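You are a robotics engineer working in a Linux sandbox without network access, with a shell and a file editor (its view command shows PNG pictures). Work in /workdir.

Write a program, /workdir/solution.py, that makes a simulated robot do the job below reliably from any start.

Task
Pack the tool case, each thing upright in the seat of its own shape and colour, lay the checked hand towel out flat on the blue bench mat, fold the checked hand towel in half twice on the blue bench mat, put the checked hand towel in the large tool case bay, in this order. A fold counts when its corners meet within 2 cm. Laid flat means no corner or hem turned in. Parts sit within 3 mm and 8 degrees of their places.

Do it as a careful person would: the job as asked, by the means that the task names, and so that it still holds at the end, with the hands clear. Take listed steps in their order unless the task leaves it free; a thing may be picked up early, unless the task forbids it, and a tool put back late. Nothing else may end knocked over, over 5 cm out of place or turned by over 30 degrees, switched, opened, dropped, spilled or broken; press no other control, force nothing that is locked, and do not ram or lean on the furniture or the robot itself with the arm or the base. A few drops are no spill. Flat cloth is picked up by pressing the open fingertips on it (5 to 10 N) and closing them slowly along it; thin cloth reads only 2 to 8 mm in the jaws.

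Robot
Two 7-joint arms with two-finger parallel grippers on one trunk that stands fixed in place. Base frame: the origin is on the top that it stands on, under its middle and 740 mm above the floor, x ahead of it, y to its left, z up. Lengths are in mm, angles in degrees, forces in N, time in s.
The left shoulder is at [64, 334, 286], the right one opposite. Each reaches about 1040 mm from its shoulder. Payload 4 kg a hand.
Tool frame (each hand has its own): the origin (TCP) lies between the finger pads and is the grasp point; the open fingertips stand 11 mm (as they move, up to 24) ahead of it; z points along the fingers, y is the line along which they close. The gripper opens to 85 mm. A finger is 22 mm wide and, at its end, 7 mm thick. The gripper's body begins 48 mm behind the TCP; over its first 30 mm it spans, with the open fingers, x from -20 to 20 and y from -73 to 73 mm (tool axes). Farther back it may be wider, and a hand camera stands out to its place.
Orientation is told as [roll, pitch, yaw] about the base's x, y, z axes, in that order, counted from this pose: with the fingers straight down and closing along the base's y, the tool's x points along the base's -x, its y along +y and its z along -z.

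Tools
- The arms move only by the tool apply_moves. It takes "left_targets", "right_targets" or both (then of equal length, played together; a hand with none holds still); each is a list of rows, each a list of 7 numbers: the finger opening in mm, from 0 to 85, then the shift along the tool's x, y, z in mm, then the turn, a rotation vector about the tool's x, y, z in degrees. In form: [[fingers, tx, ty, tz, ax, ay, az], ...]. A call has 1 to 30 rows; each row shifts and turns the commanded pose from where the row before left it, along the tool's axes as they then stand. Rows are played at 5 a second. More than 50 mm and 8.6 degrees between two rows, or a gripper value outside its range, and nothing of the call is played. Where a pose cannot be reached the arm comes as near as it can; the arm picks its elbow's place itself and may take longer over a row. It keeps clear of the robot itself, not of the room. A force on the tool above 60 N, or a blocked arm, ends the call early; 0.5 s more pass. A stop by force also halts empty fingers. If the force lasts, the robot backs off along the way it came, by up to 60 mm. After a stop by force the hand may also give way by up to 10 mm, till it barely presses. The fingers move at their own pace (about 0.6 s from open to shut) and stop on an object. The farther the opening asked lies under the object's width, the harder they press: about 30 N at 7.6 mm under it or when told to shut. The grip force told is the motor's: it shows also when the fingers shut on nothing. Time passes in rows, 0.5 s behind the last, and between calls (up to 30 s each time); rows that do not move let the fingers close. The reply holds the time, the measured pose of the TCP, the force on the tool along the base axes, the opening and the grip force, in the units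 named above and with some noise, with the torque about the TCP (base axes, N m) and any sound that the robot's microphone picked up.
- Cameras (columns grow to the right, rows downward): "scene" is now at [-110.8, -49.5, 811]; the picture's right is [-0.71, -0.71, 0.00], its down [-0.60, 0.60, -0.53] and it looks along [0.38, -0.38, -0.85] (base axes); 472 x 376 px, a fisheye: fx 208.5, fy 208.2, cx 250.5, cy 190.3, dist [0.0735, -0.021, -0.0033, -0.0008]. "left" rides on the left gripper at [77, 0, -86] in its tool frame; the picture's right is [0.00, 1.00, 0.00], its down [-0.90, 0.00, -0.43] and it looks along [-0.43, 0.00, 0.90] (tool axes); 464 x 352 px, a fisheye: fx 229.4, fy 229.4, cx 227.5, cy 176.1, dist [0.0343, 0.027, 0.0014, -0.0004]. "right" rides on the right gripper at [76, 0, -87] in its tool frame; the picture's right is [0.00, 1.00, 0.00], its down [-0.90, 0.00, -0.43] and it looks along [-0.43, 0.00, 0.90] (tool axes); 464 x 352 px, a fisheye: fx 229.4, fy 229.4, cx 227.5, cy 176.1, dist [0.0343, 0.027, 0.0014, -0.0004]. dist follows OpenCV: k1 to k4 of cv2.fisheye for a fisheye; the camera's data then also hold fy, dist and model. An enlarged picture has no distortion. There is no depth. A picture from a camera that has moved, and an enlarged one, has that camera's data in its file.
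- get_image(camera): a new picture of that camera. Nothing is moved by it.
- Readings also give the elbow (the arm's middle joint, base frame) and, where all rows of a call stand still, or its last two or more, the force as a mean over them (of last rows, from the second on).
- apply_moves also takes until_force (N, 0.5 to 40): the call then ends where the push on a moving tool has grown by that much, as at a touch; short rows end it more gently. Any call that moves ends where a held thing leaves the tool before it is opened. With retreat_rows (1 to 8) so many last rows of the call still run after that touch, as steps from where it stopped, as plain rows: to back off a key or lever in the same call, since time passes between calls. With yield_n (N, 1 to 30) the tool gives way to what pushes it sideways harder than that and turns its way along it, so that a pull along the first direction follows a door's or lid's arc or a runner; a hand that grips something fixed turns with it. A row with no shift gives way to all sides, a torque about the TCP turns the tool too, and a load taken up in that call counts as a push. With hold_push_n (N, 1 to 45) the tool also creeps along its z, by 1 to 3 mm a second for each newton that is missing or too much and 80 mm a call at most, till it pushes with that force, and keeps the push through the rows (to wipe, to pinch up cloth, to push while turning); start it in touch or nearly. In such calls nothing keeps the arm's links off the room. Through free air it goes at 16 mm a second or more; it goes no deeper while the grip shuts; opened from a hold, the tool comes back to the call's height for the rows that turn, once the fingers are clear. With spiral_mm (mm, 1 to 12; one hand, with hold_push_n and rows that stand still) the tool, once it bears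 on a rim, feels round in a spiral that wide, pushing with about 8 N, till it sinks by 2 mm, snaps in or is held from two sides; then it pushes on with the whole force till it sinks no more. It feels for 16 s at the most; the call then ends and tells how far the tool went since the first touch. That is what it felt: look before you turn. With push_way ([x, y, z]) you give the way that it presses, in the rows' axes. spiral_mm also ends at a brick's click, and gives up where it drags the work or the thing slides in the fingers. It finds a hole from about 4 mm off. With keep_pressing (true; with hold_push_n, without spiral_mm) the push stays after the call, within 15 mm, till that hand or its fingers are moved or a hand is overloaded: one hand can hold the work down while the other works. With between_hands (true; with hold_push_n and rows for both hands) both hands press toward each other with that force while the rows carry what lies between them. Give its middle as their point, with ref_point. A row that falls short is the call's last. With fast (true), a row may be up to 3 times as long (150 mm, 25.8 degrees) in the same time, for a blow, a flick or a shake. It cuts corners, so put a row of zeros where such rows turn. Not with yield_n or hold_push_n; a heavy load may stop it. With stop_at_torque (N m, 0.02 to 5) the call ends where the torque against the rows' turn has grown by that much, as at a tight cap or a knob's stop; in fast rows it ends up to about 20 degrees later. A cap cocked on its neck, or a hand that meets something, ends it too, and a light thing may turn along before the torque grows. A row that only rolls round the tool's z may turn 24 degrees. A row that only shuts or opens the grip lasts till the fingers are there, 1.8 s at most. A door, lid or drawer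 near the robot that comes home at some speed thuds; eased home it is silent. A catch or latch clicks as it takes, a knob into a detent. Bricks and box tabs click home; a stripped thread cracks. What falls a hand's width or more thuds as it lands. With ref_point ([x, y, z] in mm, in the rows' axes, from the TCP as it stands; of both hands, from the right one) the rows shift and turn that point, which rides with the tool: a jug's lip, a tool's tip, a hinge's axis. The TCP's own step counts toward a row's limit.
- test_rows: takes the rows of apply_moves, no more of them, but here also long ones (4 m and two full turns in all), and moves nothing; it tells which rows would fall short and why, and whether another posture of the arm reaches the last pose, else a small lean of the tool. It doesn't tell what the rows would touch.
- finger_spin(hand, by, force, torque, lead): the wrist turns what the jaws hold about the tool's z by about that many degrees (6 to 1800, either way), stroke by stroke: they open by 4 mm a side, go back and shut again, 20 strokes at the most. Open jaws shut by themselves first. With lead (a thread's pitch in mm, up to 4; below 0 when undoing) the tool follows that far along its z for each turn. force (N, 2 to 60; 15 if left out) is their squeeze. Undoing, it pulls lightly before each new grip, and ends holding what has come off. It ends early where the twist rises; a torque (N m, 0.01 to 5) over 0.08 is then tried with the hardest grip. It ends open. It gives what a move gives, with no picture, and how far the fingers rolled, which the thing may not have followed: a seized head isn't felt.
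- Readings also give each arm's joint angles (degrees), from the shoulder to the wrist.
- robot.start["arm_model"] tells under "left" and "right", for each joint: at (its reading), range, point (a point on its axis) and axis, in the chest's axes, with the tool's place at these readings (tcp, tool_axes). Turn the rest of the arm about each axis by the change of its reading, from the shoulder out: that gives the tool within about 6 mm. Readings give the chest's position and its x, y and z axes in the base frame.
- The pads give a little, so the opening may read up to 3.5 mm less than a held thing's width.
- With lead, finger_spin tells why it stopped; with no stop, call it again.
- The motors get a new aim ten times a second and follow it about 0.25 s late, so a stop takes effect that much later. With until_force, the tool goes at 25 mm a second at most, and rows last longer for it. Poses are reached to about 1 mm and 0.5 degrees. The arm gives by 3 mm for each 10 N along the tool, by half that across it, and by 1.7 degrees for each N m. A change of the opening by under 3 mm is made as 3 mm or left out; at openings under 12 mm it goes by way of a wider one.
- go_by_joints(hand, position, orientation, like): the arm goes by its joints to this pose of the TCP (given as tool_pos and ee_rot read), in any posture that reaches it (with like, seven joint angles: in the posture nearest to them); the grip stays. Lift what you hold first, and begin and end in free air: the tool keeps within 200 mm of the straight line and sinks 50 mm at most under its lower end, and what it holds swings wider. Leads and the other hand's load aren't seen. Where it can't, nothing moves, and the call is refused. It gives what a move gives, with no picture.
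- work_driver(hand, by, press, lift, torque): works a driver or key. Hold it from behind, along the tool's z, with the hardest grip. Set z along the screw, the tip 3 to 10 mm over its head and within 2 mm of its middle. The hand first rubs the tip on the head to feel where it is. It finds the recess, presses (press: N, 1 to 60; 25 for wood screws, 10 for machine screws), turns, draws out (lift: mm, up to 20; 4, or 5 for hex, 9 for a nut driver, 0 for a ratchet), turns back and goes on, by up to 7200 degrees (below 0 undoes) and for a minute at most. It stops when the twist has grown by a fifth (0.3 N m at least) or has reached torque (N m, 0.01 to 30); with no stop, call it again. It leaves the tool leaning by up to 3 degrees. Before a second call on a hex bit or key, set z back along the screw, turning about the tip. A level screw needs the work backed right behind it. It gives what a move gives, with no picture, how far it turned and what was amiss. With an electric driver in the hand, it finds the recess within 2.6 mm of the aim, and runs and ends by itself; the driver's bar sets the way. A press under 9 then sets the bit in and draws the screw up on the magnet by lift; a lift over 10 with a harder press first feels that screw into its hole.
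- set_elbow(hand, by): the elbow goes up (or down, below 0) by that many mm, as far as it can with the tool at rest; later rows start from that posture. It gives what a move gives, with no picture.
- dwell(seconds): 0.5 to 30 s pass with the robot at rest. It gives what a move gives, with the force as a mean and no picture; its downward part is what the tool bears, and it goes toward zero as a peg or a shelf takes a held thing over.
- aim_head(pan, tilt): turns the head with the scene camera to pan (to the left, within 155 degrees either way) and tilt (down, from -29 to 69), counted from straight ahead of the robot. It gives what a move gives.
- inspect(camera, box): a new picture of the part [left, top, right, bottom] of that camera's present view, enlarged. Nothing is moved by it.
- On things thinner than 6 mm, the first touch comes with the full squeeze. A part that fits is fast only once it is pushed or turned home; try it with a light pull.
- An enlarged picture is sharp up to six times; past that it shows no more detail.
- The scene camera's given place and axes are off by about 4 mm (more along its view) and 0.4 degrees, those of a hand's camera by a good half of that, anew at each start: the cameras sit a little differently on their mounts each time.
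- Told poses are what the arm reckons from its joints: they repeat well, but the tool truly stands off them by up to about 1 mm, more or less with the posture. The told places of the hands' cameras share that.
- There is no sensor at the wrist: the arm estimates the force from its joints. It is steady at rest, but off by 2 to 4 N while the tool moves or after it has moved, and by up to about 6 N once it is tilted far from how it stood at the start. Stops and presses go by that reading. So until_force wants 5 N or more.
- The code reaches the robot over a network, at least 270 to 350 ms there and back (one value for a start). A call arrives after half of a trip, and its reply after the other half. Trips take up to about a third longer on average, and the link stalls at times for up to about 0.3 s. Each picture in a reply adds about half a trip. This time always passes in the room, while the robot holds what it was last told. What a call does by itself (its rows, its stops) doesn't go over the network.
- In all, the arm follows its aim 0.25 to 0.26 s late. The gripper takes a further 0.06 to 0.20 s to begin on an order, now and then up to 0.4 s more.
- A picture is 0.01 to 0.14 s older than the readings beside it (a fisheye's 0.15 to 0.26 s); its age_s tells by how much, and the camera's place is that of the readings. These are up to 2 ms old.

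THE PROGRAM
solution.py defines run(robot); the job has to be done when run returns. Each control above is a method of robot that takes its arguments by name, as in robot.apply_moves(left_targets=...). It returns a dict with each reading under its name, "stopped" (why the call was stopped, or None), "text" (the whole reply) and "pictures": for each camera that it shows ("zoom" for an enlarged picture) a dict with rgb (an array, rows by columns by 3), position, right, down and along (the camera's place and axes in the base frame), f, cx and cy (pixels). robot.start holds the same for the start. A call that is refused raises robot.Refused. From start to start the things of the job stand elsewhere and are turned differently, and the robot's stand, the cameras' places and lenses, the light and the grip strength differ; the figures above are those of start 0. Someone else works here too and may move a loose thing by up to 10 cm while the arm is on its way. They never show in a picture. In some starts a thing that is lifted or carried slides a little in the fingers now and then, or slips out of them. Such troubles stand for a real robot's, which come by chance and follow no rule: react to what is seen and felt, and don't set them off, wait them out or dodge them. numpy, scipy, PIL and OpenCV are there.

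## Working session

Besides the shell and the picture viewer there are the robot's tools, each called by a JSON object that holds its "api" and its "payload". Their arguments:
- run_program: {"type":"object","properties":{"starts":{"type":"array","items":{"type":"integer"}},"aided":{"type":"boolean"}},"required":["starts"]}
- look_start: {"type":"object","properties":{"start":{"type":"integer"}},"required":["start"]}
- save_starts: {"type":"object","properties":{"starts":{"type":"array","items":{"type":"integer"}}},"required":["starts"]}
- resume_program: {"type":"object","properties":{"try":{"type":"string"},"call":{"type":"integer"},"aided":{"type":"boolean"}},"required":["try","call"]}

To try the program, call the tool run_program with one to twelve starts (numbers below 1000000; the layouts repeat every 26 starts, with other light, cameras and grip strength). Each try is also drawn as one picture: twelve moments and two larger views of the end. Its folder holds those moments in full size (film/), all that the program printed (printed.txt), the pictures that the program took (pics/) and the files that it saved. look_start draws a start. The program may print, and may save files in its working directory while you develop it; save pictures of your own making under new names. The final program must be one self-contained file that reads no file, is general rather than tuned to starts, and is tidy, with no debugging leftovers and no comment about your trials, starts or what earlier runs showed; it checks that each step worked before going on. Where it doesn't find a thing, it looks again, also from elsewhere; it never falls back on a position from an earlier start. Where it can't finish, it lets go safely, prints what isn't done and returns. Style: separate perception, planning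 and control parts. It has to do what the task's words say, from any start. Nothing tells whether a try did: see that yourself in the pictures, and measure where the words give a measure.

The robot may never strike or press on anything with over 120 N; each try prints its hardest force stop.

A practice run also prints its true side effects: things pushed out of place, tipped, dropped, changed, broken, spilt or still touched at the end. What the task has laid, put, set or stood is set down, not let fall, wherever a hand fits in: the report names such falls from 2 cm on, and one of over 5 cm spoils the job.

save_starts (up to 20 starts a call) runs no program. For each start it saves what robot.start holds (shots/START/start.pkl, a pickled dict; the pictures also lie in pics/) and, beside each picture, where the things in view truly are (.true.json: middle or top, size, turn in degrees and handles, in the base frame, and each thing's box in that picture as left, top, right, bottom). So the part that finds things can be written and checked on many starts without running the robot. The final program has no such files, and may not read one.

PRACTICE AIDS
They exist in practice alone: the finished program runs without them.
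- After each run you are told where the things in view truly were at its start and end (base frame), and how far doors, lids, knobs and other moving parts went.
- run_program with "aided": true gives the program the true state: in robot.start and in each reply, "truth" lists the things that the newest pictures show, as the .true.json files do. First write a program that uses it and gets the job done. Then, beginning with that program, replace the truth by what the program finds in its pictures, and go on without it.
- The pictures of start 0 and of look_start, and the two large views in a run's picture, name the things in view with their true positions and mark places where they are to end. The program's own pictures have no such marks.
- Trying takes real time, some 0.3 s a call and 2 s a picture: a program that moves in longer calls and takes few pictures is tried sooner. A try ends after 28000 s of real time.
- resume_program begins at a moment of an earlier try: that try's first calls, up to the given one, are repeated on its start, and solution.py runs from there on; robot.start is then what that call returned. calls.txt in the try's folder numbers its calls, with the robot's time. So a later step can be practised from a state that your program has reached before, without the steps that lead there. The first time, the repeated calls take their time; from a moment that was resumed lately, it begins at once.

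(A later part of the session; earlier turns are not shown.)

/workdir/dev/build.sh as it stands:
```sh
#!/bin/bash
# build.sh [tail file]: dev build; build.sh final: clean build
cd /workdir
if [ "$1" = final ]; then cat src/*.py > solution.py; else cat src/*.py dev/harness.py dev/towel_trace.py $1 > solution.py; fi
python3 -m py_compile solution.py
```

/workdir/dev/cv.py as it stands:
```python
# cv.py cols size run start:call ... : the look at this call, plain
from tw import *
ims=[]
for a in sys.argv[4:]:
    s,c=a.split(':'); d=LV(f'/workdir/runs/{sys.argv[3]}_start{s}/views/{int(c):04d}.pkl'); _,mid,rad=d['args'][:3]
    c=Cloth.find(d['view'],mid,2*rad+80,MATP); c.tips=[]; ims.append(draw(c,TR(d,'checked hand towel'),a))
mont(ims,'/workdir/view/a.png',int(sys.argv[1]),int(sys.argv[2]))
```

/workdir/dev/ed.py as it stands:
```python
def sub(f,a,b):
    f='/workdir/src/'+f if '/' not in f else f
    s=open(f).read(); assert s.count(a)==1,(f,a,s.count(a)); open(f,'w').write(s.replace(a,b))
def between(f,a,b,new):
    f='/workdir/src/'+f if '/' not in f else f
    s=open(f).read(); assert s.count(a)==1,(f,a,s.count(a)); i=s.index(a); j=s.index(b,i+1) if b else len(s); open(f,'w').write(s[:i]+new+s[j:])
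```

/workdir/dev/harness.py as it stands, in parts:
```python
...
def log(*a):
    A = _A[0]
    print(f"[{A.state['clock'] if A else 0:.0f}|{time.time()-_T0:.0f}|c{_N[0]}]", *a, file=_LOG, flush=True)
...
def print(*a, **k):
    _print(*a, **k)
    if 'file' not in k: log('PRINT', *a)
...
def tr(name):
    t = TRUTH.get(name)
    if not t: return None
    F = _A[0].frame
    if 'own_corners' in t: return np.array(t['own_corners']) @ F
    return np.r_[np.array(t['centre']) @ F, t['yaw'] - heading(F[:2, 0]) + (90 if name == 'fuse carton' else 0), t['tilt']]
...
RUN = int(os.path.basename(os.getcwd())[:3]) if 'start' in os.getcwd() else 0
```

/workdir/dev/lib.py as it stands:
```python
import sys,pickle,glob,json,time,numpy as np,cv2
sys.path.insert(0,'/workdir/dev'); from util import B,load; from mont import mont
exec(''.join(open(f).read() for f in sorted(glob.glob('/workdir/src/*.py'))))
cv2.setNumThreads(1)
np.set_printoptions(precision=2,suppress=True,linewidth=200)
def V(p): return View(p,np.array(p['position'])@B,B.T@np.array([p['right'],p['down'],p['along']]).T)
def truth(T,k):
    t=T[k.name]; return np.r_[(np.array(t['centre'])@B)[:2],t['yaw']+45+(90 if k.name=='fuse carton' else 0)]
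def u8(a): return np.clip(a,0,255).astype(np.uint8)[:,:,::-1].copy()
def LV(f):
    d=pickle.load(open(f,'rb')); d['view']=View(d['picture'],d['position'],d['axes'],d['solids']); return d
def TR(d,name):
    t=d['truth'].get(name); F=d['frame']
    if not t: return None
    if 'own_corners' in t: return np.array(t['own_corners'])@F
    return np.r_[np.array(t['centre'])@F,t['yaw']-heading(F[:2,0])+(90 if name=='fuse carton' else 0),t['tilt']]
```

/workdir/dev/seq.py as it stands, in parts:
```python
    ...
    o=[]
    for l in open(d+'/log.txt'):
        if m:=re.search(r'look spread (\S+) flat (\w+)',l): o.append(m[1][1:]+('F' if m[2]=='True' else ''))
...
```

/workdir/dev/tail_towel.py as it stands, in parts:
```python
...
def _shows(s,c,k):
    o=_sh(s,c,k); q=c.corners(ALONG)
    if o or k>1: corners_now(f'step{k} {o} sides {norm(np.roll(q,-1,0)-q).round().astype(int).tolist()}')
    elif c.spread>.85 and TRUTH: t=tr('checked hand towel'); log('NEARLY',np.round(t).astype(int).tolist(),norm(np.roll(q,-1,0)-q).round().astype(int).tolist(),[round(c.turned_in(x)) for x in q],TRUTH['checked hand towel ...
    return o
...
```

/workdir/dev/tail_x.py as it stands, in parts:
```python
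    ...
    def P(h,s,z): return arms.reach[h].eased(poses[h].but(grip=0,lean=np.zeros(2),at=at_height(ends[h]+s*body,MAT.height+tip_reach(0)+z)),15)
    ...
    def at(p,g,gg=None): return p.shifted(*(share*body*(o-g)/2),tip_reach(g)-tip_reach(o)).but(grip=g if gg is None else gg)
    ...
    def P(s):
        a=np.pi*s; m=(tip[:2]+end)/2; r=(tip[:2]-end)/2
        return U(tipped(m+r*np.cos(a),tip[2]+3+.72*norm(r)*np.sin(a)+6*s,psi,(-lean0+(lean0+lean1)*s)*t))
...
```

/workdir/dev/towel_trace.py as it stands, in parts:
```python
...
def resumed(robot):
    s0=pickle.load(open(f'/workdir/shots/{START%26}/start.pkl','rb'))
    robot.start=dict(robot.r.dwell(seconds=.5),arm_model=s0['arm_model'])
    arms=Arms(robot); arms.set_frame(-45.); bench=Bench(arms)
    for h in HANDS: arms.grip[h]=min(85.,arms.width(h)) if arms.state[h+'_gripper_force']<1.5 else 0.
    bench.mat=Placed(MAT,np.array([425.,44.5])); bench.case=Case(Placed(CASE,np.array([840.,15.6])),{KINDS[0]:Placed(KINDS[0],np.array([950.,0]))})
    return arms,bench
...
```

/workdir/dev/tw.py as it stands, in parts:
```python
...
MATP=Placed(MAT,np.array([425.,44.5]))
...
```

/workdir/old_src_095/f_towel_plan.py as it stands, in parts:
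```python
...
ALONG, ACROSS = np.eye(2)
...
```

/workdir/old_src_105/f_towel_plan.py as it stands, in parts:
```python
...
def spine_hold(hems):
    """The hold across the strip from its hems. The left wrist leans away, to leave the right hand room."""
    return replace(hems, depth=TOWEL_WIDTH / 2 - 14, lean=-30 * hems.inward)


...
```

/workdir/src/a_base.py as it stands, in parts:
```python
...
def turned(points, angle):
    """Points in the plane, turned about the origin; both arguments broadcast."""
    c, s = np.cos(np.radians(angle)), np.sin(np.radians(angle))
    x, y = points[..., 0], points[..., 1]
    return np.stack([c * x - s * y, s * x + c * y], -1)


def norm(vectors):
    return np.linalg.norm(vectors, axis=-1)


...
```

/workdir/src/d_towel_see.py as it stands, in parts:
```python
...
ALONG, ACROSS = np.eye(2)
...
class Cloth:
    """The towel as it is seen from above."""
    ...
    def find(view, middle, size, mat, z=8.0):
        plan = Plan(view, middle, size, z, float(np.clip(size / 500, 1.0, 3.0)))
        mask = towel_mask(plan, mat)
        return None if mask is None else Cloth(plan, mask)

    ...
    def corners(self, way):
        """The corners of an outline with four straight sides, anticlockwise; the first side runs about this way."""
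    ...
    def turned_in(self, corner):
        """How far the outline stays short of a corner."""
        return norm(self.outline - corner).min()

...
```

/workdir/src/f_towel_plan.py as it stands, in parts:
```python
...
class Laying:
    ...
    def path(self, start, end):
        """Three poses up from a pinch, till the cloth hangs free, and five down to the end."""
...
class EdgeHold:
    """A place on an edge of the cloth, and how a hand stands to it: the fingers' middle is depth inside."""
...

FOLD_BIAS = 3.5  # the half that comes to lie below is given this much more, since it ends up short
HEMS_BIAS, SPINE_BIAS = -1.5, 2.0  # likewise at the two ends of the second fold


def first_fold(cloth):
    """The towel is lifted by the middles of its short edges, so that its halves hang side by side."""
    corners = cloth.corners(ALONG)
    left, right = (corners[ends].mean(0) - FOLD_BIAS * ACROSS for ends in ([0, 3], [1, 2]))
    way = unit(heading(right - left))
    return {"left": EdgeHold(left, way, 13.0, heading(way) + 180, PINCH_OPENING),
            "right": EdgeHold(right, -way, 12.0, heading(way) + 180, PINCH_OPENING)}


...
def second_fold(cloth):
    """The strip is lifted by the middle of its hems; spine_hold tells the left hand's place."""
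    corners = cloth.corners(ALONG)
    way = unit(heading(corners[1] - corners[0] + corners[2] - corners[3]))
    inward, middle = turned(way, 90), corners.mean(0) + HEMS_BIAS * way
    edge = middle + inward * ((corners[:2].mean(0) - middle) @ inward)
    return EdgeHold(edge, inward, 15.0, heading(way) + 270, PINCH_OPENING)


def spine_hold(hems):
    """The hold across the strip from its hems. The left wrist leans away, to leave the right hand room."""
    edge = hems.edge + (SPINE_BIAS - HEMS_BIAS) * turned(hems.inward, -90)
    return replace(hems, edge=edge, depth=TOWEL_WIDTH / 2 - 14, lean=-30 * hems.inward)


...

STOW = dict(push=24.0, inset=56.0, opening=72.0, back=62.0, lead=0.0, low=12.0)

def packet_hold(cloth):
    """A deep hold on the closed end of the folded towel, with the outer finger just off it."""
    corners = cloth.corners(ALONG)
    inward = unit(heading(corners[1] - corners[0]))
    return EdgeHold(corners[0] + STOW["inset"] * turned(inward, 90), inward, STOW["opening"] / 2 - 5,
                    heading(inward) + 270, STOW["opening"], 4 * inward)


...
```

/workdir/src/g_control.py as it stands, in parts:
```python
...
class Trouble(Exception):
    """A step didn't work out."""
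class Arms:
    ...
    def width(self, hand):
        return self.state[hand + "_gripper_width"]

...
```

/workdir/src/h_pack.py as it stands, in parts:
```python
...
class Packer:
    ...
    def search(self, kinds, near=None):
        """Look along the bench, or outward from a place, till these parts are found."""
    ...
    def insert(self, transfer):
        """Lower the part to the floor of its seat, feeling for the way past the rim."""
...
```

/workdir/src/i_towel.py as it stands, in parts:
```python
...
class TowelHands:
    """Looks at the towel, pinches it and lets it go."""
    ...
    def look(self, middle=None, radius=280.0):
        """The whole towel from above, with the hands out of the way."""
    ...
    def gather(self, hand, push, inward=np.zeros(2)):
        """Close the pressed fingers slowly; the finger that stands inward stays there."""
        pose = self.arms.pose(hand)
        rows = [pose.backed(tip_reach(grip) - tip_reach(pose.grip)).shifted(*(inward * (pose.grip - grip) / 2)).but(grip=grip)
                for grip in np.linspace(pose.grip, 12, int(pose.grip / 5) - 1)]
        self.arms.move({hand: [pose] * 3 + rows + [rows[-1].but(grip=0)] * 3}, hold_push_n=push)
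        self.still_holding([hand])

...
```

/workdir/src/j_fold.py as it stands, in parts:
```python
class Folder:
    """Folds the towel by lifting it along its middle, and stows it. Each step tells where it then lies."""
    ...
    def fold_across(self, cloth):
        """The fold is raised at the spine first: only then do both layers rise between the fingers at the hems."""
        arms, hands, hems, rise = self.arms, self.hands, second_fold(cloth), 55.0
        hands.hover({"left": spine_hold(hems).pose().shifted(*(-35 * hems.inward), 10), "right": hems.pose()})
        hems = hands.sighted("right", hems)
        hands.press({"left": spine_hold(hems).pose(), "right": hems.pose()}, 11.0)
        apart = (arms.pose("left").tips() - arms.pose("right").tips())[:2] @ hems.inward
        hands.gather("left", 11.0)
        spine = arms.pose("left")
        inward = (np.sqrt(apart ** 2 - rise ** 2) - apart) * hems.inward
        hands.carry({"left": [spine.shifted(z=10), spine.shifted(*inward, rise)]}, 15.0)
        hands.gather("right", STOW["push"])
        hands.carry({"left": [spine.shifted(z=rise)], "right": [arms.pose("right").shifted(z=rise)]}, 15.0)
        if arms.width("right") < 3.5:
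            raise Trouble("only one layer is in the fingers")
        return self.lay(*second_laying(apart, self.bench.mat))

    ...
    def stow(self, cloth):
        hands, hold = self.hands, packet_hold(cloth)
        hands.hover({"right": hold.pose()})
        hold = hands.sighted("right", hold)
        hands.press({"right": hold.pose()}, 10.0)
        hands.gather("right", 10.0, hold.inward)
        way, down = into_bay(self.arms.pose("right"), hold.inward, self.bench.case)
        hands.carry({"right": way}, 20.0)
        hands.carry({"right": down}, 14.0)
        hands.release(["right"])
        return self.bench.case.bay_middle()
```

```bash
cd /workdir/dev; python3 cv.py 4 400 106 1:192 15:367 12:253 1:350 6:439 7:131 11:152 1:310
```

```text
(no output)
```

View /workdir/view/a.png

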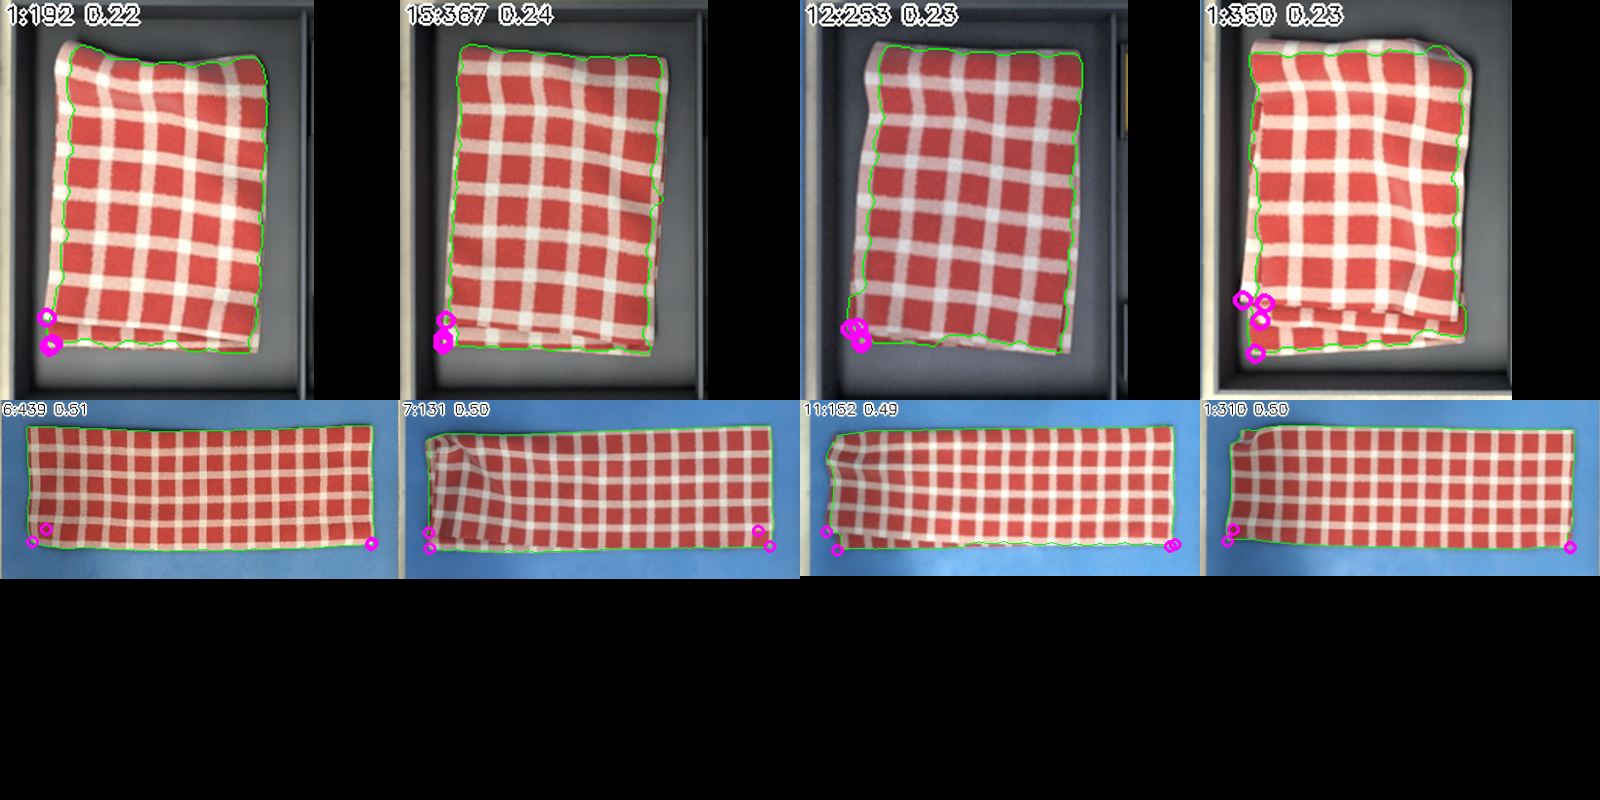

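```bash
cd /workdir; cat > dev/flats.py <<'EOF'
from tw import *
import glob,re
rows=[]
for run in sys.argv[1:]:
  for d in sorted(glob.glob(f'/workdir/runs/{run}_*'),key=lambda d:int(d.split('start')[1])):
    for l in open(d+'/log.txt'):
        m=re.search(r'\|c(\d+)\]   look spread (\S+) flat (\w+)',l)
        if m and float(m[2])>.965:
            v=LV(f'{d}/views/{int(m[1]):04d}.pkl'); _,mid,rad=v['args'][:3]
            c=Cloth.find(v['view'],mid,2*rad+80,MATP); t=TR(v,'checked hand towel'); q=c.corners(ALONG)
            o=[np.argmin(norm(t[:,:2]-x)) for x in q]; t=t[o]
            print(run,d.split('start')[1],m[1],m[3][0],m[2],'in',[round(c.turned_in(x)) for x in q],'true',np.round(norm(t[:,:2]-q)).astype(int).tolist(),'z',t[:,2].round().astype(int).tolist(),norm(np.roll(q,-1,0)-q).round().astype(int).tolist())
EOF
cd dev; python3 flats.py 105 106 | sed 's/, /,/g'; for s in 6 7 11; do grep -E "AT thwise" ../runs/106_start$s/log.txt | head -5| sed -E 's/^\[[0-9|]*\|c[0-9]+\] //; s/, /,/g; s/AT thwise //' | cut -c1-120; done
```

```text
105 0 245 T 0.98 in [2,9,7,3] true [7,14,8,4] z [7,4,4,12] [385,271,391,267]
105 1 213 T 0.98 in [1,3,5,3] true [1,7,15,1] z [16,8,31,4] [383,272,387,271]
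105 2 97 F 0.97 in [10,1,9,7] true [4,6,8,3] z [4,6,4,4] [373,274,389,268]
105 2 129 T 1.00 in [3,1,5,6] true [4,3,6,1] z [4,5,4,4] [389,274,388,276]
105 3 114 F 0.97 in [7,17,5,8] true [13,29,4,10] z [16,4,4,13] [380,274,390,268]
105 3 158 T 0.98 in [9,9,5,9] true [12,17,2,6] z [5,4,4,6] [384,272,393,272]
105 4 217 T 1.00 in [2,2,4,5] true [7,2,4,3] z [4,4,4,4] [385,275,393,275]
105 6 177 F 0.97 in [7,8,4,4] true [4,4,7,9] z [4,4,1,16] [395,269,376,267]
105 6 189 T 1.00 in [6,3,5,6] true [3,2,3,8] z [4,4,4,16] [392,274,391,272]
105 7 150 T 0.98 in [6,3,1,4] true [6,2,2,2] z [4,4,10,8] [389,273,384,270]
105 8 131 T 1.00 in [2,3,1,2] true [7,3,3,1] z [4,4,4,7] [387,274,389,275]
105 10 213 T 1.00 in [4,3,3,4] true [5,2,7,1] z [4,4,4,4] [388,275,388,273]
106 0 427 T 1.00 in [4,9,2,6] true [4,10,4,5] z [4,4,8,6] [390,276,393,271]
106 1 132 T 1.00 in [5,2,2,5] true [8,3,3,5] z [4,4,5,4] [387,274,389,275]
106 1 290 T 0.99 in [3,5,5,3] true [1,2,4,2] z [10,4,4,8] [390,275,387,272]
106 2 115 F 0.97 in [13,19,7,4] true [8,10,3,2] z [4,6,4,4] [379,274,391,270]
106 2 148 T 1.00 in [3,3,3,4] true [3,6,5,2] z [4,4,4,4] [390,276,387,274]
106 2 247 F 0.97 in [4,4,8,12] true [4,6,4,8] z [13,4,4,4] [377,275,389,267]
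106 2 280 T 1.00 in [4,3,2,6] true [6,4,5,1] z [10,4,4,4] [388,274,388,276]
106 2 333 T 0.99 in [6,4,2,2] true [8,7,6,3] z [10,4,4,4] [386,273,386,276]
106 2 387 T 0.99 in [5,4,1,3] true [8,6,7,4] z [10,4,4,4] [388,273,385,276]
106 3 164 F 0.97 in [5,11,7,7] true [12,20,8,7] z [7,4,4,4] [379,273,389,270]
106 3 371 T 0.99 in [5,4,2,7] true [5,1,3,2] z [4,4,4,4] [388,273,389,273]
106 5 171 T 0.98 in [5,6,1,7] true [5,9,1,1] z [4,4,4,4] [384,271,390,273]
106 5 327 T 0.99 in [2,3,3,3] true [4,5,3,3] z [4,4,4,4] [385,272,389,274]
106 6 419 T 1.00 in [3,1,4,13] true [3,2,3,25] z [4,4,4,27] [388,272,392,274]
106 7 111 T 0.99 in [2,2,10,5] true [7,1,18,10] z [19,4,16,21] [382,272,387,275]
106 11 132 T 0.99 in [3,2,2,1] true [10,3,3,5] z [4,4,4,4] [387,272,386,272]
106 11 375 T 0.99 in [1,5,4,6] true [4,2,5,1] z [8,4,4,4] [385,273,388,273]
106 12 193 T 0.98 in [5,6,1,2] true [9,2,1,7] z [9,4,9,4] [387,271,384,274]
106 13 132 T 1.00 in [2,3,6,7] true [4,1,4,6] z [5,4,4,4] [386,275,389,275]
106 15 153 T 1.00 in [5,3,2,2] true [8,1,1,3] z [11,4,4,9] [387,273,390,273]
106 15 307 T 1.01 in [3,1,3,4] true [3,3,3,3] z [4,8,5,5] [390,277,392,273]
pinch [[230,-54,4],[253,166,26],[632,178,4],[627,-57,4]] [(2.8,8),(2.8,4)]
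carry [[229,-36,23],[248,-11,30],[625,-32,21],[623,-34,24]] [(2.8,8),(2.8,5)]
carry [[232,-10,4],[260,25,5],[626,-3,4],[624,-11,4]] [(2.8,8),(2.8,5)]
carry [[231,44,4],[248,59,4],[625,43,5],[624,41,6]] [(2.8,8),(2.8,4)]
release [[231,44,4],[248,59,4],[625,43,5],[624,41,6]] [(33.6,0),(34.0,0)]
pinch [[220,176,18],[229,-57,21],[619,-54,4],[601,170,15]] [(5.1,4),(2.4,21)]
carry [[222,-20,26],[230,-51,35],[614,-39,15],[604,-23,31]] [(2.4,27),(2.4,21)]
carry [[223,4,4],[228,0,21],[614,-16,4],[603,9,4]] [(2.4,28),(2.4,21)]
carry [[223,40,4],[228,62,17],[617,40,5],[602,57,4]] [(2.4,28),(2.4,21)]
release [[224,38,4],[229,58,17],[615,40,5],[602,57,4]] [(34.3,0),(34.3,0)]
pinch [[223,-48,4],[227,175,4],[623,179,4],[621,-58,4]] [(4.0,10),(3.2,5)]
carry [[218,-31,37],[234,-32,14],[621,-41,22],[614,-42,22]] [(2.1,41),(2.9,5)]
carry [[219,7,7],[231,-4,4],[622,6,6],[615,-12,4]] [(2.1,41),(2.9,4)]
carry [[217,59,7],[229,38,5],[620,42,6],[615,40,6]] [(2.1,40),(2.9,4)]
release [[219,58,8],[230,37,6],[620,43,6],[615,41,6]] [(34.0,0),(34.0,0)]
```

```bash
cd /workdir; grep -E "c13[2-9]\]|c14[0-9]\]" runs/106_start11/log.txt | sed -E 's/^\[[0-9|]*\|(c[0-9]+)\] /\1 /; s/, /,/g; s/  +/ /g; s/\[ /[/g' | cut -c1-260 | tail -22
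```

```text
c132 look spread 0.99 flat True rect [425.5 61.7 391.7 274.7 0. ]
c132 CORNERS step1 True sides [387,272,386,272] [[223,-73,4],[229,201,4],[623,198,4],[621,-77,4]] gap3 0 gap2 0 open 1.0 top 11.0
c133 hover<fold_lengthwise r [607.4 58.7 117.2 179.6 0. 0.2 40. ] e[-0.6 0.6 -0. -0.1] w41.2 gf0.0 F[0.1 0.6 0.9] j[-7,28,1,108,-1,43,-36] el-74 
c134 hover<fold_lengthwise l [245. 60.1 117.7 179.4 -0. -0.2 40. ] e[-1.7 0.6 0.5 -0.3] w40.1 gf0.1 F[-0.6 0.9 -1.1] j[86,37,23,95,-18,52,-10] el115 
c136 view sighted<fold_lengthwise left [[223,-73,4],[229,201,4],[623,198,4],[621,-77,4]] open 1.0 top 11.0
c136 sighted [229.6 59.6]
c138 view sighted<fold_lengthwise right [[223,-73,4],[229,201,4],[623,198,4],[621,-77,4]] open 1.0 top 11.0
c138 sighted [623. 58.]
c139 touch<pinch l [242.6 58.8 48.7 179.9 0. 0.2 40. ] e[-0. -0.8 -0.5 0.2] w40.1 gf0.1 F[0.6 0.8 -1.1] j[85,43,22,98,-22,43,-8] el92 r [610.5 58. 49. 180.1 -0.1 -0. 40. ] e[-0.4 -0. -0.2 0.4] w41.2 gf0.2 F[-0.9 -0.5 1.1] j[-8,36,1,111,-1,32,-35] el-46 
c140 touch<pinch l [243.1 59.3 27.2 179.9 0. 0.2 40. ] e[0.4 -0.2 1. 0.2] w40.5 gf0.2 F[0. 0.4 1.1] j[84,45,20,99,-23,40,-7] el89 r [611.5 58.7 27.2 179.6 -0.1 0.1 40. ] e[0.5 0.6 1. -0.1] w40.5 gf0.1 F[-0.6 -0.4 4.1] j[-8,39,1,112,-1,29,-36] el-35 
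c141 pinch<fold_lengthwise l [245.6 59.3 28.8 179.7 0.5 -0.1 0. ] e[2.5 -0. 1.6 -0.2] w4.0 gf9.7 F[1. 1. 6.5] j[84,45,20,99,-22,39,-7] el91 r [611.5 59.3 28.7 179.7 0. 0.2 0. ] e[0.1 0.6 1.5 0.1] w3.2 gf5.1 F[-1.1 1. 7.5] j[-8,39,1,112,-1,29,-35] el-36 
c141 AT thwise pinch [[223,-48,4],[227,175,4],[623,179,4],[621,-58,4]] [(4.0,10),(3.2,5)]
c142 carry<lay l [242.4 -32.6 163.5 180.2 -0.4 0.1 0. ] e[-1.1 -0.3 -3.9 0.2] w2.1 gf41.3 F[1.8 1.7 -2.4] j[94,38,24,81,-16,64,-23] el81 r [610.4 -35.7 165.1 179.7 0.1 -0.2 0. ] e[-1.3 -1. -2.3 -0.3] w2.9 gf4.6 F[-2.6 -0.8 0.2] j[-18,19,2,113,-1,48,-24] el-136
c142 AT thwise carry [[218,-31,37],[234,-32,14],[621,-41,22],[614,-42,22]] [(2.1,41),(2.9,5)]
c144 carry<lay l [243.3 58.6 125.8 180. 0.2 -15. 0. ] e[-0.1 -0.2 0.5 0. ] w2.1 gf40.7 F[1.8 -0.1 -2.8] j[72,33,14,102,-31,47,6] el176 r [611.5 56.6 125.4 180. 0.1 -15.1 0. ] e[-0.3 0.1 0.1 0. ] w2.9 gf4.3 F[-2.8 0.4 1.2] j[4,34,6,98,9,59,-48] el-18 
c144 AT thwise carry [[219,7,7],[231,-4,4],[622,6,6],[615,-12,4]] [(2.1,41),(2.9,4)]
c145 carry<lay l [242.2 175.1 31.2 179.8 -0.3 -30.2 0. ] e[-1.2 -0. -0.5 -0.2] w2.1 gf40.5 F[1.9 -0.6 -1.4] j[38,45,1,109,-49,42,50] el315 r [610.6 173.2 31.8 180.1 -0.3 -29.8 0. ] e[-1.1 0.4 0.1 0.1] w2.9 gf4.5 F[-3.3 -2.5 0.2] j[16,61,8,66,9,78,-59] el127 
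c145 AT thwise carry [[217,59,7],[229,38,5],[620,42,6],[615,40,6]] [(2.1,40),(2.9,4)]
c146 release<lay l [242.2 160.6 40.2 179.8 -0.2 -30. 34. ] e[0.1 0.2 0.4 -0. ] w34.0 gf0.0 F[-0.1 1.3 -2.9] j[40,44,1,109,-49,42,47] el305 r [612.1 158.5 40.9 180.1 -0.3 -29.6 34. ] e[1.4 0. 0.7 -0. ] w34.0 gf0.0 F[-1.5 0.2 0.6] j[15,59,9,70,10,77,-58] el117 
c147 release<lay l [242.3 196.6 129.9 180.1 -0.5 -30.1 34. ] e[-0. -0.1 -0.1 0.3] w34.0 gf0.1 F[0.2 0.6 -3. ] j[39,34,6,105,-41,56,39] el304 r [609.9 194.9 129.8 180. -0.3 -30.1 34. ] e[-0.7 0.1 -0.2 -0.1] w34.0 gf0.1 F[-2.1 -2.4 -0.3] j[17,56,9,58,9,92,-57] e
c147 AT thwise release [[219,58,8],[230,37,6],[620,43,6],[615,41,6]] [(34.0,0),(34.0,0)]
c148 park<look l [69.4 297.4 328.7 180.2 0.5 -0.2 34. ] e[-0.4 1.1 -1.3 0.2] w34.0 gf0.1 F[0.2 0.2 -3.3] j[51,-7,10,109,1,78,3] el287 
```

```bash
cd /workdir; cat > dev/f1.py <<'EOF'
import sys,glob,re,numpy as np
R=[]
for run in sys.argv[1:]:
  for d in sorted(glob.glob(f'/workdir/runs/{run}_*'),key=lambda d:int(d.split('start')[1])):
    flat=None; at=[]
    for l in open(d+'/log.txt'):
        if m:=re.search(r'CORNERS step1 True sides (\[.*?\]) (\[\[.*\]\])',l): flat=np.array(eval(m[2])); at=[]
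        elif m:=re.search(r'pinch<fold_lengthwise l \[(.*?)\].* r \[(.*?)\]',l): P=[np.array(m[i].split(),float)[:2] for i in(1,2)]
        elif m:=re.search(r' AT thwise (\w+) (\[\[.*\]\]) (.*)',l):
            at.append((np.array(eval(m[2])),eval(m[3])))
            if m[1]=='release' and flat is not None:
                o=np.lexsort((flat[:,1]>flat[:,1].mean(),flat[:,0]>flat[:,0].mean()))
                for e in(0,1):
                    n,f=o[2*e],o[2*e+1]; mid=(flat[n]+flat[f])/2
                    R.append((round(P[e][1]-mid[1],1),'LR'[e],run,d.split('start')[1],'depth',round((P[e][0]-mid[0])*(1-2*e)),'gath',int(at[0][0][n,1]-flat[n,1]),int(flat[f,1]-at[0][0][f,1]),'w',[a[1][e][0] for a in at[:2]],*(['hang',int(at[1][0][n,2]),int(at[1][0][f,2]),'end',(at[-1][0][f]-at[-1][0][n]).tolist()] if len(at)>3 else ['FAIL'])))
                flat=None
for r in sorted(R,key=lambda r:(r[1],r[0])): print(*[str(x).replace(' ','') for x in r])
EOF
python3 dev/f1.py 105 106
```

```text
-7.9 L 105 3 depth 10 gath 5 20 w [2.4,2.4] hang 19 21 end [2,1,-1]
-6.4 L 106 3 depth 11 gath 17 19 w [4.8,1.9] hang 21 14 end [7,-2,0]
-5.9 L 105 7 depth 12 gath 15 14 w [4.8,2.0] hang 27 25 end [7,6,0]
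-5.1 L 106 2 depth 15 gath 15 16 w [4.8,2.0] hang 22 25 end [1,5,0]
-5.0 L 106 12 depth 18 gath 16 21 w [2.4,2.4] hang 18 20 end [-2,-2,-5]
-4.7 L 106 11 depth 20 gath 25 26 w [4.0,2.1] hang 37 14 end [11,-21,-2]
-4.7 L 106 15 depth 14 gath 14 19 w [2.4,2.4] hang 21 19 end [2,-2,-9]
-4.6 L 106 1 depth 13 gath 17 15 w [4.7,2.0] hang 26 26 end [5,13,-2]
-4.4 L 105 2 depth 12 gath 15 16 w [2.5,1.5] hang 17 31 end [2,12,2]
-4.2 L 106 5 depth 12 gath 12 22 w [2.3,2.3] hang 20 19 end [2,-1,-1]
-3.3 L 105 10 depth 11 gath 17 15 w [3.8,1.6] hang 21 30 end [2,15,8]
-3.1 L 106 11 depth 16 gath 18 19 w [2.9,2.9] hang 20 25 end [0,0,-2]
-3.0 L 106 7 depth 12 gath 14 12 w [5.1,2.4] hang 35 26 end [-5,-20,-13]
-2.9 L 106 1 depth 16 gath 13 20 w [2.7,2.7] hang 19 20 end [1,1,-2]
-2.5 L 106 5 depth 18 gath 17 18 w [3.2,2.9] hang 21 20 end [-3,2,-1]
-2.5 L 106 15 depth 16 gath 13 17 w [2.4,2.4] hang 21 20 end [0,1,-1]
-2.4 L 105 8 depth 15 gath 17 19 w [3.0,3.0] hang 17 19 end [1,2,-2]
-1.5 L 105 6 depth 6 gath 16 20 w [3.2,2.8] hang 18 21 end [7,8,-16]
-1.2 L 106 13 depth 11 gath 18 18 w [2.5,2.5] hang 20 22 end [1,1,-2]
-0.6 L 106 0 depth 18 gath 17 21 w [3.5,2.5] hang 25 25 end [3,7,-8]
0.4 L 105 4 depth 12 gath 20 18 w [2.4,2.4] hang 19 29 end [2,1,-2]
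4.6 L 106 6 depth 4 gath 16 18 w [2.8,2.8] hang 23 30 end [17,15,0]
-11.1 R 105 3 depth 11 gath 0 19 w [2.9,2.9] hang 29 21 end [1,-2,-2]
-6.0 R 106 5 depth 16 gath 12 19 w [2.9,2.9] hang 20 19 end [3,0,-1]
-5.7 R 106 2 depth 11 gath 12 24 w [2.5,2.5] hang 19 20 end [1,1,-1]
-5.2 R 106 0 depth 9 gath 11 18 w [3.2,2.8] hang 23 21 end [5,2,0]
-3.4 R 105 7 depth 9 gath 12 21 w [3.7,2.7] hang 21 17 end [1,1,-1]
-3.2 R 106 5 depth 13 gath 17 20 w [2.3,2.3] hang 22 23 end [-3,-2,-1]
-3.0 R 106 12 depth 10 gath 17 18 w [2.4,2.4] hang 30 21 end [-1,0,-1]
-2.6 R 105 8 depth 12 gath 18 17 w [3.7,3.3] hang 20 19 end [-2,0,-1]
-2.6 R 106 1 depth 10 gath 19 20 w [2.3,2.3] hang 21 20 end [1,-2,-2]
-2.6 R 106 15 depth 10 gath 20 20 w [2.9,2.9] hang 19 20 end [-1,-2,-2]
-2.2 R 105 2 depth 8 gath 10 17 w [5.2,2.5] hang 16 23 end [3,3,-1]
-2.2 R 106 15 depth 9 gath 18 20 w [2.4,2.4] hang 19 18 end [4,-1,-7]
-2.0 R 105 4 depth 12 gath 17 20 w [2.7,2.7] hang 27 21 end [1,1,0]
-1.6 R 106 3 depth 11 gath 18 17 w [3.2,2.9] hang 27 21 end [3,1,0]
-1.5 R 106 6 depth 12 gath 17 18 w [2.8,2.8] hang 24 21 end [1,2,-1]
-1.4 R 106 11 depth 7 gath 17 21 w [2.9,2.9] hang 23 26 end [6,1,-1]
-1.3 R 106 1 depth 11 gath 19 19 w [2.7,2.7] hang 20 20 end [2,2,-1]
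-1.2 R 106 11 depth 10 gath 19 19 w [3.2,2.9] hang 22 22 end [5,2,0]
-0.8 R 105 10 depth 13 gath 17 16 w [3.5,2.6] hang 19 20 end [0,3,-2]
-0.5 R 106 13 depth 11 gath 19 19 w [2.9,2.9] hang 23 23 end [-2,3,-2]
-0.4 R 105 6 depth 10 gath 19 19 w [2.3,2.3] hang 26 24 end [2,2,-1]
3.7 R 106 7 depth 2 gath 17 20 w [2.4,2.4] hang 15 31 end [-13,17,-1]
```

```bash
cd /workdir; cat > dev/f1b.py <<'EOF'
import sys,glob,re,numpy as np
R=[]
def P(l):
    return [(np.array(m[0].split(),float),float(m[1]),float(m[2]),np.array(m[3].split(),float)) for m in re.findall(r' [lr] \[(.*?)\] e\[.*?\] w(\S+) gf(\S+) F\[(.*?)\]',l)]
for run in sys.argv[1:]:
  for d in sorted(glob.glob(f'/workdir/runs/{run}_*'),key=lambda d:int(d.split('start')[1])):
    L=open(d+'/log.txt').read().split('\n')
    for i,l in enumerate(L):
        if '] pinch<fold_lengthwise' in l:
            a,b,c=P(L[i-2]),P(L[i-1]),P(l); n=P(L[i+2]) if 'carry' in L[i+2] else None
            for e in(0,1):
                R.append(('LR'[e],c[e][1],run,d.split('start')[1],'tare',a[e][3][2],'touch',b[e][0][2],b[e][3][2],'end z',c[e][0][2],'F',c[e][3][2],'gf',c[e][2],'d',(c[e][0]-b[e][0])[:2].round(1).tolist(),'then',*(n[e][1:3] if n and len(n)>1 else ['-'])))
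for r in sorted(R):
    if r[0]=='L' or r[1]>3.3: print(*[str(x).replace(' ','') for x in r])
EOF
python3 dev/f1b.py 105 106
```

```text
L 1.5 106 2 tare -0.7 touch 27.1 2.4 endz 28.9 F 6.7 gf 22.6 d [1.7,-0.4] then -
L 2.3 106 5 tare 0.4 touch 27.4 0.4 endz 28.8 F 7.5 gf 21.8 d [1.4,-0.4] then 2.3 22.0
L 2.4 105 3 tare -0.3 touch 27.6 3.1 endz 28.9 F 6.6 gf 22.7 d [1.1,-0.6] then 2.4 23.2
L 2.4 105 4 tare 1.7 touch 27.2 3.0 endz 28.5 F 7.9 gf 27.0 d [0.7,1.1] then 2.4 27.2
L 2.4 106 12 tare -0.2 touch 27.5 1.0 endz 29.0 F 6.8 gf 33.0 d [1.9,-0.3] then 2.4 32.9
L 2.4 106 15 tare -0.9 touch 27.3 1.0 endz 28.7 F 6.7 gf 32.8 d [2.0,0.3] then 2.4 33.0
L 2.4 106 15 tare 0.7 touch 26.9 0.9 endz 28.5 F 7.1 gf 32.8 d [1.2,0.5] then 2.4 32.6
L 2.5 105 2 tare -0.4 touch 27.2 4.2 endz 28.7 F 6.9 gf 1.9 d [1.7,-0.1] then 1.5 22.6
L 2.5 106 13 tare -0.7 touch 27.5 2.0 endz 28.7 F 7.2 gf 24.9 d [1.4,0.4] then 2.5 25.7
L 2.7 105 1 tare 0.2 touch 27.0 4.9 endz 28.8 F 7.5 gf 7.4 d [1.6,-0.2] then 2.7 7.4
L 2.7 106 1 tare 0.3 touch 27.4 2.2 endz 28.9 F 6.1 gf 10.1 d [1.6,0.3] then 2.7 10.3
L 2.8 105 0 tare 0.8 touch 27.3 1.2 endz 28.5 F 8.0 gf 7.9 d [1.3,-0.2] then 2.8 8.0
L 2.8 106 6 tare -0.7 touch 27.2 1.9 endz 28.5 F 8.4 gf 7.9 d [1.6,-0.5] then 2.8 7.5
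L 2.9 106 11 tare -1.7 touch 27.2 0.8 endz 28.7 F 7.0 gf 13.0 d [2.0,0.6] then 2.9 13.2
L 3.0 105 8 tare -1.2 touch 27.1 2.3 endz 28.8 F 7.0 gf 7.9 d [1.7,0.7] then 3.0 8.1
L 3.2 105 6 tare 0.3 touch 27.2 1.1 endz 28.6 F 6.6 gf 4.5 d [1.1,0.9] then 2.8 3.7
L 3.2 106 5 tare 0.0 touch 27.3 2.2 endz 28.7 F 8.0 gf 5.2 d [1.4,0.5] then 2.9 4.7
L 3.5 106 0 tare 0.6 touch 27.0 2.7 endz 28.4 F 7.6 gf 4.8 d [2.3,0.4] then 2.5 29.6
L 3.8 105 10 tare 1.1 touch 27.0 2.4 endz 28.5 F 7.1 gf 2.7 d [0.9,1.2] then 1.6 27.8
L 4.0 106 11 tare -1.1 touch 27.2 1.1 endz 28.8 F 6.5 gf 9.7 d [2.5,0.0] then 2.1 41.3
L 4.7 106 1 tare 0.4 touch 27.1 4.5 endz 29.2 F 5.9 gf 12.3 d [1.3,0.0] then 2.0 41.9
L 4.8 105 7 tare 0.1 touch 26.5 1.6 endz 28.1 F 6.4 gf 5.9 d [2.6,-0.4] then 2.0 28.0
L 4.8 106 2 tare -0.6 touch 27.3 1.7 endz 28.9 F 6.0 gf 3.9 d [2.1,0.5] then 2.0 23.1
L 4.8 106 2 tare -0.5 touch 27.5 2.2 endz 28.9 F 7.0 gf 5.5 d [1.8,-0.3] then -
L 4.8 106 3 tare -0.3 touch 27.7 2.2 endz 29.3 F 6.7 gf 5.0 d [1.3,-0.1] then 1.9 23.1
L 5.1 106 7 tare 0.3 touch 26.7 0.4 endz 28.2 F 6.6 gf 4.2 d [2.0,0.4] then 2.4 27.2
L 5.5 106 2 tare -1.1 touch 27.3 2.8 endz 29.0 F 7.3 gf 4.5 d [1.1,-1.1] then -
R 3.5 105 0 tare -0.4 touch 27.4 1.2 endz 28.6 F 6.8 gf 2.7 d [0.8,-0.4] then 2.5 30.1
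R 3.5 105 10 tare -1.3 touch 27.2 1.4 endz 28.6 F 7.8 gf 3.7 d [0.5,1.5] then 2.6 28.0
R 3.7 105 7 tare -1.6 touch 27.1 1.5 endz 28.9 F 6.2 gf 4.6 d [1.1,0.5] then 2.7 3.1
R 3.7 105 8 tare 1.8 touch 27.5 4.4 endz 29.1 F 7.1 gf 3.5 d [0.7,0.9] then 3.3 2.6
R 5.2 105 2 tare -1.2 touch 27.0 2.3 endz 28.9 F 7.1 gf 3.0 d [0.7,0.5] then 2.5 23.3
```

```bash
cd /workdir; cat > /tmp/e.py <<'EOF'
import sys; sys.path.insert(0,'dev')
from ed import *
f='src/f_towel_plan.py'
sub(f,'''FOLD_BIAS = 3.5  # the half that comes to lie below is given this much more, since it ends up short
HEMS_BIAS, SPINE_BIAS = -1.5, 2.0  # likewise at the two ends of the second fold


''','')
sub(f,'corners[ends].mean(0) - FOLD_BIAS * ACROSS for','corners[ends].mean(0) for')
sub(f,'EdgeHold(left, way, 13.0,','EdgeHold(left, way, 10.0,')
sub(f,'EdgeHold(right, -way, 12.0,','EdgeHold(right, -way, 12.0,')
sub(f,'corners.mean(0) + HEMS_BIAS * way','corners.mean(0)')
sub(f,'''    edge = hems.edge + (SPINE_BIAS - HEMS_BIAS) * turned(hems.inward, -90)
    return replace(hems, edge=edge, depth''','''    return replace(hems, depth''')
sub(f,'push=24.0,','push=24.0, grip=10.0, off=5.0,')
sub(f,'STOW["opening"] / 2 - 5,','STOW["opening"] / 2 - STOW["off"],')
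f='src/j_fold.py'
sub(f,'''        if arms.width("right") < 3.5:
            raise Trouble("only one layer is in the fingers")
''','')
sub(f,'hands.gather("right", 10.0, hold.inward)','hands.gather("right", STOW["grip"], hold.inward)')
EOF
python3 /tmp/e.py; cat > dev/t_stow.py <<'EOF'
VARS=[dict(opening=65.),dict(opening=46.),dict(opening=85.),dict(grip=25.),dict(opening=56.)]
def dev(robot):
    arms,bench=resumed(robot); H=TowelHands(bench); F=Folder(H); v=VARS[(RUN-BASE)%len(VARS)]; STOW.update(v)
    c=H.look(np.array([330.,110]),140); t=tr('checked hand towel'); o=np.argsort(-t[:,2]-0*t[:,0]); S=[]
    cr=H.carry
    def carry(*a):
        cr(*a); S.append((tr('checked hand towel'),arms.width('right')))
    H.carry=carry
    at=F.stow(c); H.look(at,140); e=tr('checked hand towel'); J=lambda x:str(np.round(x).astype(int).tolist()).replace(' ','')
    print(v,'flat',J(t[:,0]),'hang',J(S[0][0][:,2]),S[0][1],'bay',J(e[:,1]),J(e[:,0]-690),'gap',round(norm(t[:,None]-t).max()),round(norm(e[:,None]-e).max()),'top',TRUTH['checked hand towel']['top_z'])
BASE=107
EOF
dev/build.sh dev/t_stow.py; grep -E "step3 T" runs/106_start1/log.txt | head -1
```

```text
[341|425|c175] CORNERS step3 True sides [201, 139, 199, 138] [[429, 51, 4], [433, 54, 5], [437, 54, 6], [434, 54, 11]] gap3 9 gap2 8 open 0.26 top 18.0
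```

{"api": "resume_program", "payload": {"try": "106_start1", "call": 175, "aided": true}}

```text
start 1: the program ran to its end; ended at 389 s after 24 calls; force stops 0; side effects: none; picture: runs/107_start1/film.png
truly, at the start (base frame, mm): solder reel middle [183.0, -431.0, 15.0], turned -160.0 degrees; signal finder middle [272.0, -546.0, 17.0], turned 46.0 degrees; flux tin middle [234.0, -493.0, 11.0], turned 138.0 degrees; aerial splitter middle [393.0, -630.0, 14.0], turned 12.0 degrees; fuse carton middle [331.0, -584.0, 12.0], turned 70.0 degrees; tape roll middle [453.0, -687.0, 10.0], turned -71.0 degrees; meter battery middle [506.0, -786.0, 9.0], turned 42.0 degrees; power adaptor middle [582.0, -822.0, 23.0], turned 143.0 degrees; checked hand towel middle [736.0, -272.0, 18.0], its own corners [[732.0, -341.0, 1.0], [607.0, -272.0, 2.0], [673.0, -214.0, 22.0], [891.0, -256.0, 25.0]], 31% lying open; blue bench mat top [332.0, -269.0, 3.0], turned -45.0 degrees; large tool case bay top [552.0, -530.0, 5.0], turned -45.0 degrees; tool case middle [605.0, -583.0, 18.0], turned -45.0 degrees
truly, at the end (base frame, mm): solder reel middle [183.0, -431.0, 15.0], turned -160.0 degrees; signal finder middle [272.0, -546.0, 17.0], turned 46.0 degrees; flux tin middle [234.0, -493.0, 11.0], turned 138.0 degrees; aerial splitter middle [393.0, -630.0, 14.0], turned 12.0 degrees; fuse carton middle [331.0, -584.0, 12.0], turned 70.0 degrees; tape roll middle [453.0, -687.0, 10.0], turned -71.0 degrees; meter battery middle [506.0, -786.0, 9.0], turned 42.0 degrees; power adaptor middle [582.0, -822.0, 23.0], turned 143.0 degrees; checked hand towel middle [554.0, -528.0, 14.0], its own corners [[475.0, -547.0, 19.0], [483.0,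 -540.0, 15.0], [450.0, -560.0, 19.0], [455.0, -562.0, 27.0]], 23% lying open; blue bench mat top [332.0, -269.0, 3.0], turned -45.0 degrees; large tool case bay top [552.0, -530.0, 5.0], turned -45.0 degrees; tool case middle [605.0, -583.0, 18.0], turned -45.0 degrees
{'opening': 65.0} flat [429,433,436,434] hang [34,40,36,38] 7.0 bay [-51,-40,-78,-76] [33,33,24,29] gap 9 39 top 43.0
```

{"api": "resume_program", "payload": {"try": "106_start1", "call": 175, "aided": true}}

```text
start 1: the program ran to its end; ended at 388 s after 24 calls; force stops 0; side effects: none; picture: runs/108_start1/film.png
truly, at the start (base frame, mm): solder reel middle [183.0, -431.0, 15.0], turned -160.0 degrees; signal finder middle [272.0, -546.0, 17.0], turned 46.0 degrees; flux tin middle [234.0, -493.0, 11.0], turned 138.0 degrees; aerial splitter middle [393.0, -630.0, 14.0], turned 12.0 degrees; fuse carton middle [331.0, -584.0, 12.0], turned 70.0 degrees; tape roll middle [453.0, -687.0, 10.0], turned -71.0 degrees; meter battery middle [506.0, -786.0, 9.0], turned 42.0 degrees; power adaptor middle [582.0, -822.0, 23.0], turned 143.0 degrees; checked hand towel middle [736.0, -272.0, 18.0], its own corners [[732.0, -341.0, 1.0], [607.0, -272.0, 2.0], [673.0, -214.0, 22.0], [891.0, -256.0, 25.0]], 31% lying open; blue bench mat top [332.0, -269.0, 3.0], turned -45.0 degrees; large tool case bay top [552.0, -530.0, 5.0], turned -45.0 degrees; tool case middle [605.0, -583.0, 18.0], turned -45.0 degrees
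truly, at the end (base frame, mm): solder reel middle [183.0, -431.0, 15.0], turned -160.0 degrees; signal finder middle [272.0, -546.0, 17.0], turned 46.0 degrees; flux tin middle [234.0, -493.0, 11.0], turned 138.0 degrees; aerial splitter middle [393.0, -630.0, 14.0], turned 12.0 degrees; fuse carton middle [331.0, -584.0, 12.0], turned 70.0 degrees; tape roll middle [453.0, -687.0, 10.0], turned -71.0 degrees; meter battery middle [506.0, -786.0, 9.0], turned 42.0 degrees; power adaptor middle [582.0, -822.0, 23.0], turned 143.0 degrees; checked hand towel middle [534.0, -545.0, 11.0], its own corners [[418.0, -563.0, 7.0], [421.0, -571.0, 7.0], [426.0, -576.0, 23.0], [438.0, -568.0, 17.0]], 25% lying open; blue bench mat top [332.0, -269.0, 3.0], turned -45.0 degrees; large tool case bay top [552.0, -530.0, 5.0], turned -45.0 degrees; tool case middle [605.0, -583.0, 18.0], turned -45.0 degrees
{'opening': 46.0} flat [429,433,436,434] hang [30,21,10,24] 3.1 bay [-103,-106,-106,-92] [4,11,19,21] gap 9 23 top 40.0
```

{"api": "resume_program", "payload": {"try": "106_start1", "call": 175, "aided": true}}

```text
start 1: the program ran to its end; ended at 389 s after 24 calls; force stops 0; side effects: none; picture: runs/109_start1/film.png
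truly, at the start (base frame, mm): solder reel middle [183.0, -431.0, 15.0], turned -160.0 degrees; signal finder middle [272.0, -546.0, 17.0], turned 46.0 degrees; flux tin middle [234.0, -493.0, 11.0], turned 138.0 degrees; aerial splitter middle [393.0, -630.0, 14.0], turned 12.0 degrees; fuse carton middle [331.0, -584.0, 12.0], turned 70.0 degrees; tape roll middle [453.0, -687.0, 10.0], turned -71.0 degrees; meter battery middle [506.0, -786.0, 9.0], turned 42.0 degrees; power adaptor middle [582.0, -822.0, 23.0], turned 143.0 degrees; checked hand towel middle [736.0, -272.0, 18.0], its own corners [[732.0, -341.0, 1.0], [607.0, -272.0, 2.0], [673.0, -214.0, 22.0], [891.0, -256.0, 25.0]], 31% lying open; blue bench mat top [332.0, -269.0, 3.0], turned -45.0 degrees; large tool case bay top [552.0, -530.0, 5.0], turned -45.0 degrees; tool case middle [605.0, -583.0, 18.0], turned -45.0 degrees
truly, at the end (base frame, mm): solder reel middle [183.0, -431.0, 15.0], turned -160.0 degrees; signal finder middle [272.0, -546.0, 17.0], turned 46.0 degrees; flux tin middle [234.0, -493.0, 11.0], turned 138.0 degrees; aerial splitter middle [393.0, -630.0, 14.0], turned 12.0 degrees; fuse carton middle [331.0, -584.0, 12.0], turned 70.0 degrees; tape roll middle [453.0, -687.0, 10.0], turned -71.0 degrees; meter battery middle [506.0, -786.0, 9.0], turned 42.0 degrees; power adaptor middle [582.0, -822.0, 23.0], turned 143.0 degrees; checked hand towel middle [556.0, -523.0, 10.0], its own corners [[439.0, -544.0, 7.0], [444.0, -542.0, 8.0], [443.0, -539.0, 10.0], [449.0, -536.0, 15.0]], 26% lying open; blue bench mat top [332.0, -269.0, 3.0], turned -45.0 degrees; large tool case bay top [552.0, -530.0, 5.0], turned -45.0 degrees; tool case middle [605.0, -583.0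, 18.0], turned -45.0 degrees
{'opening': 85.0} flat [429,433,436,434] hang [46,51,48,53] 6.6 bay [-74,-69,-68,-62] [5,7,4,7] gap 9 15 top 26.0
```

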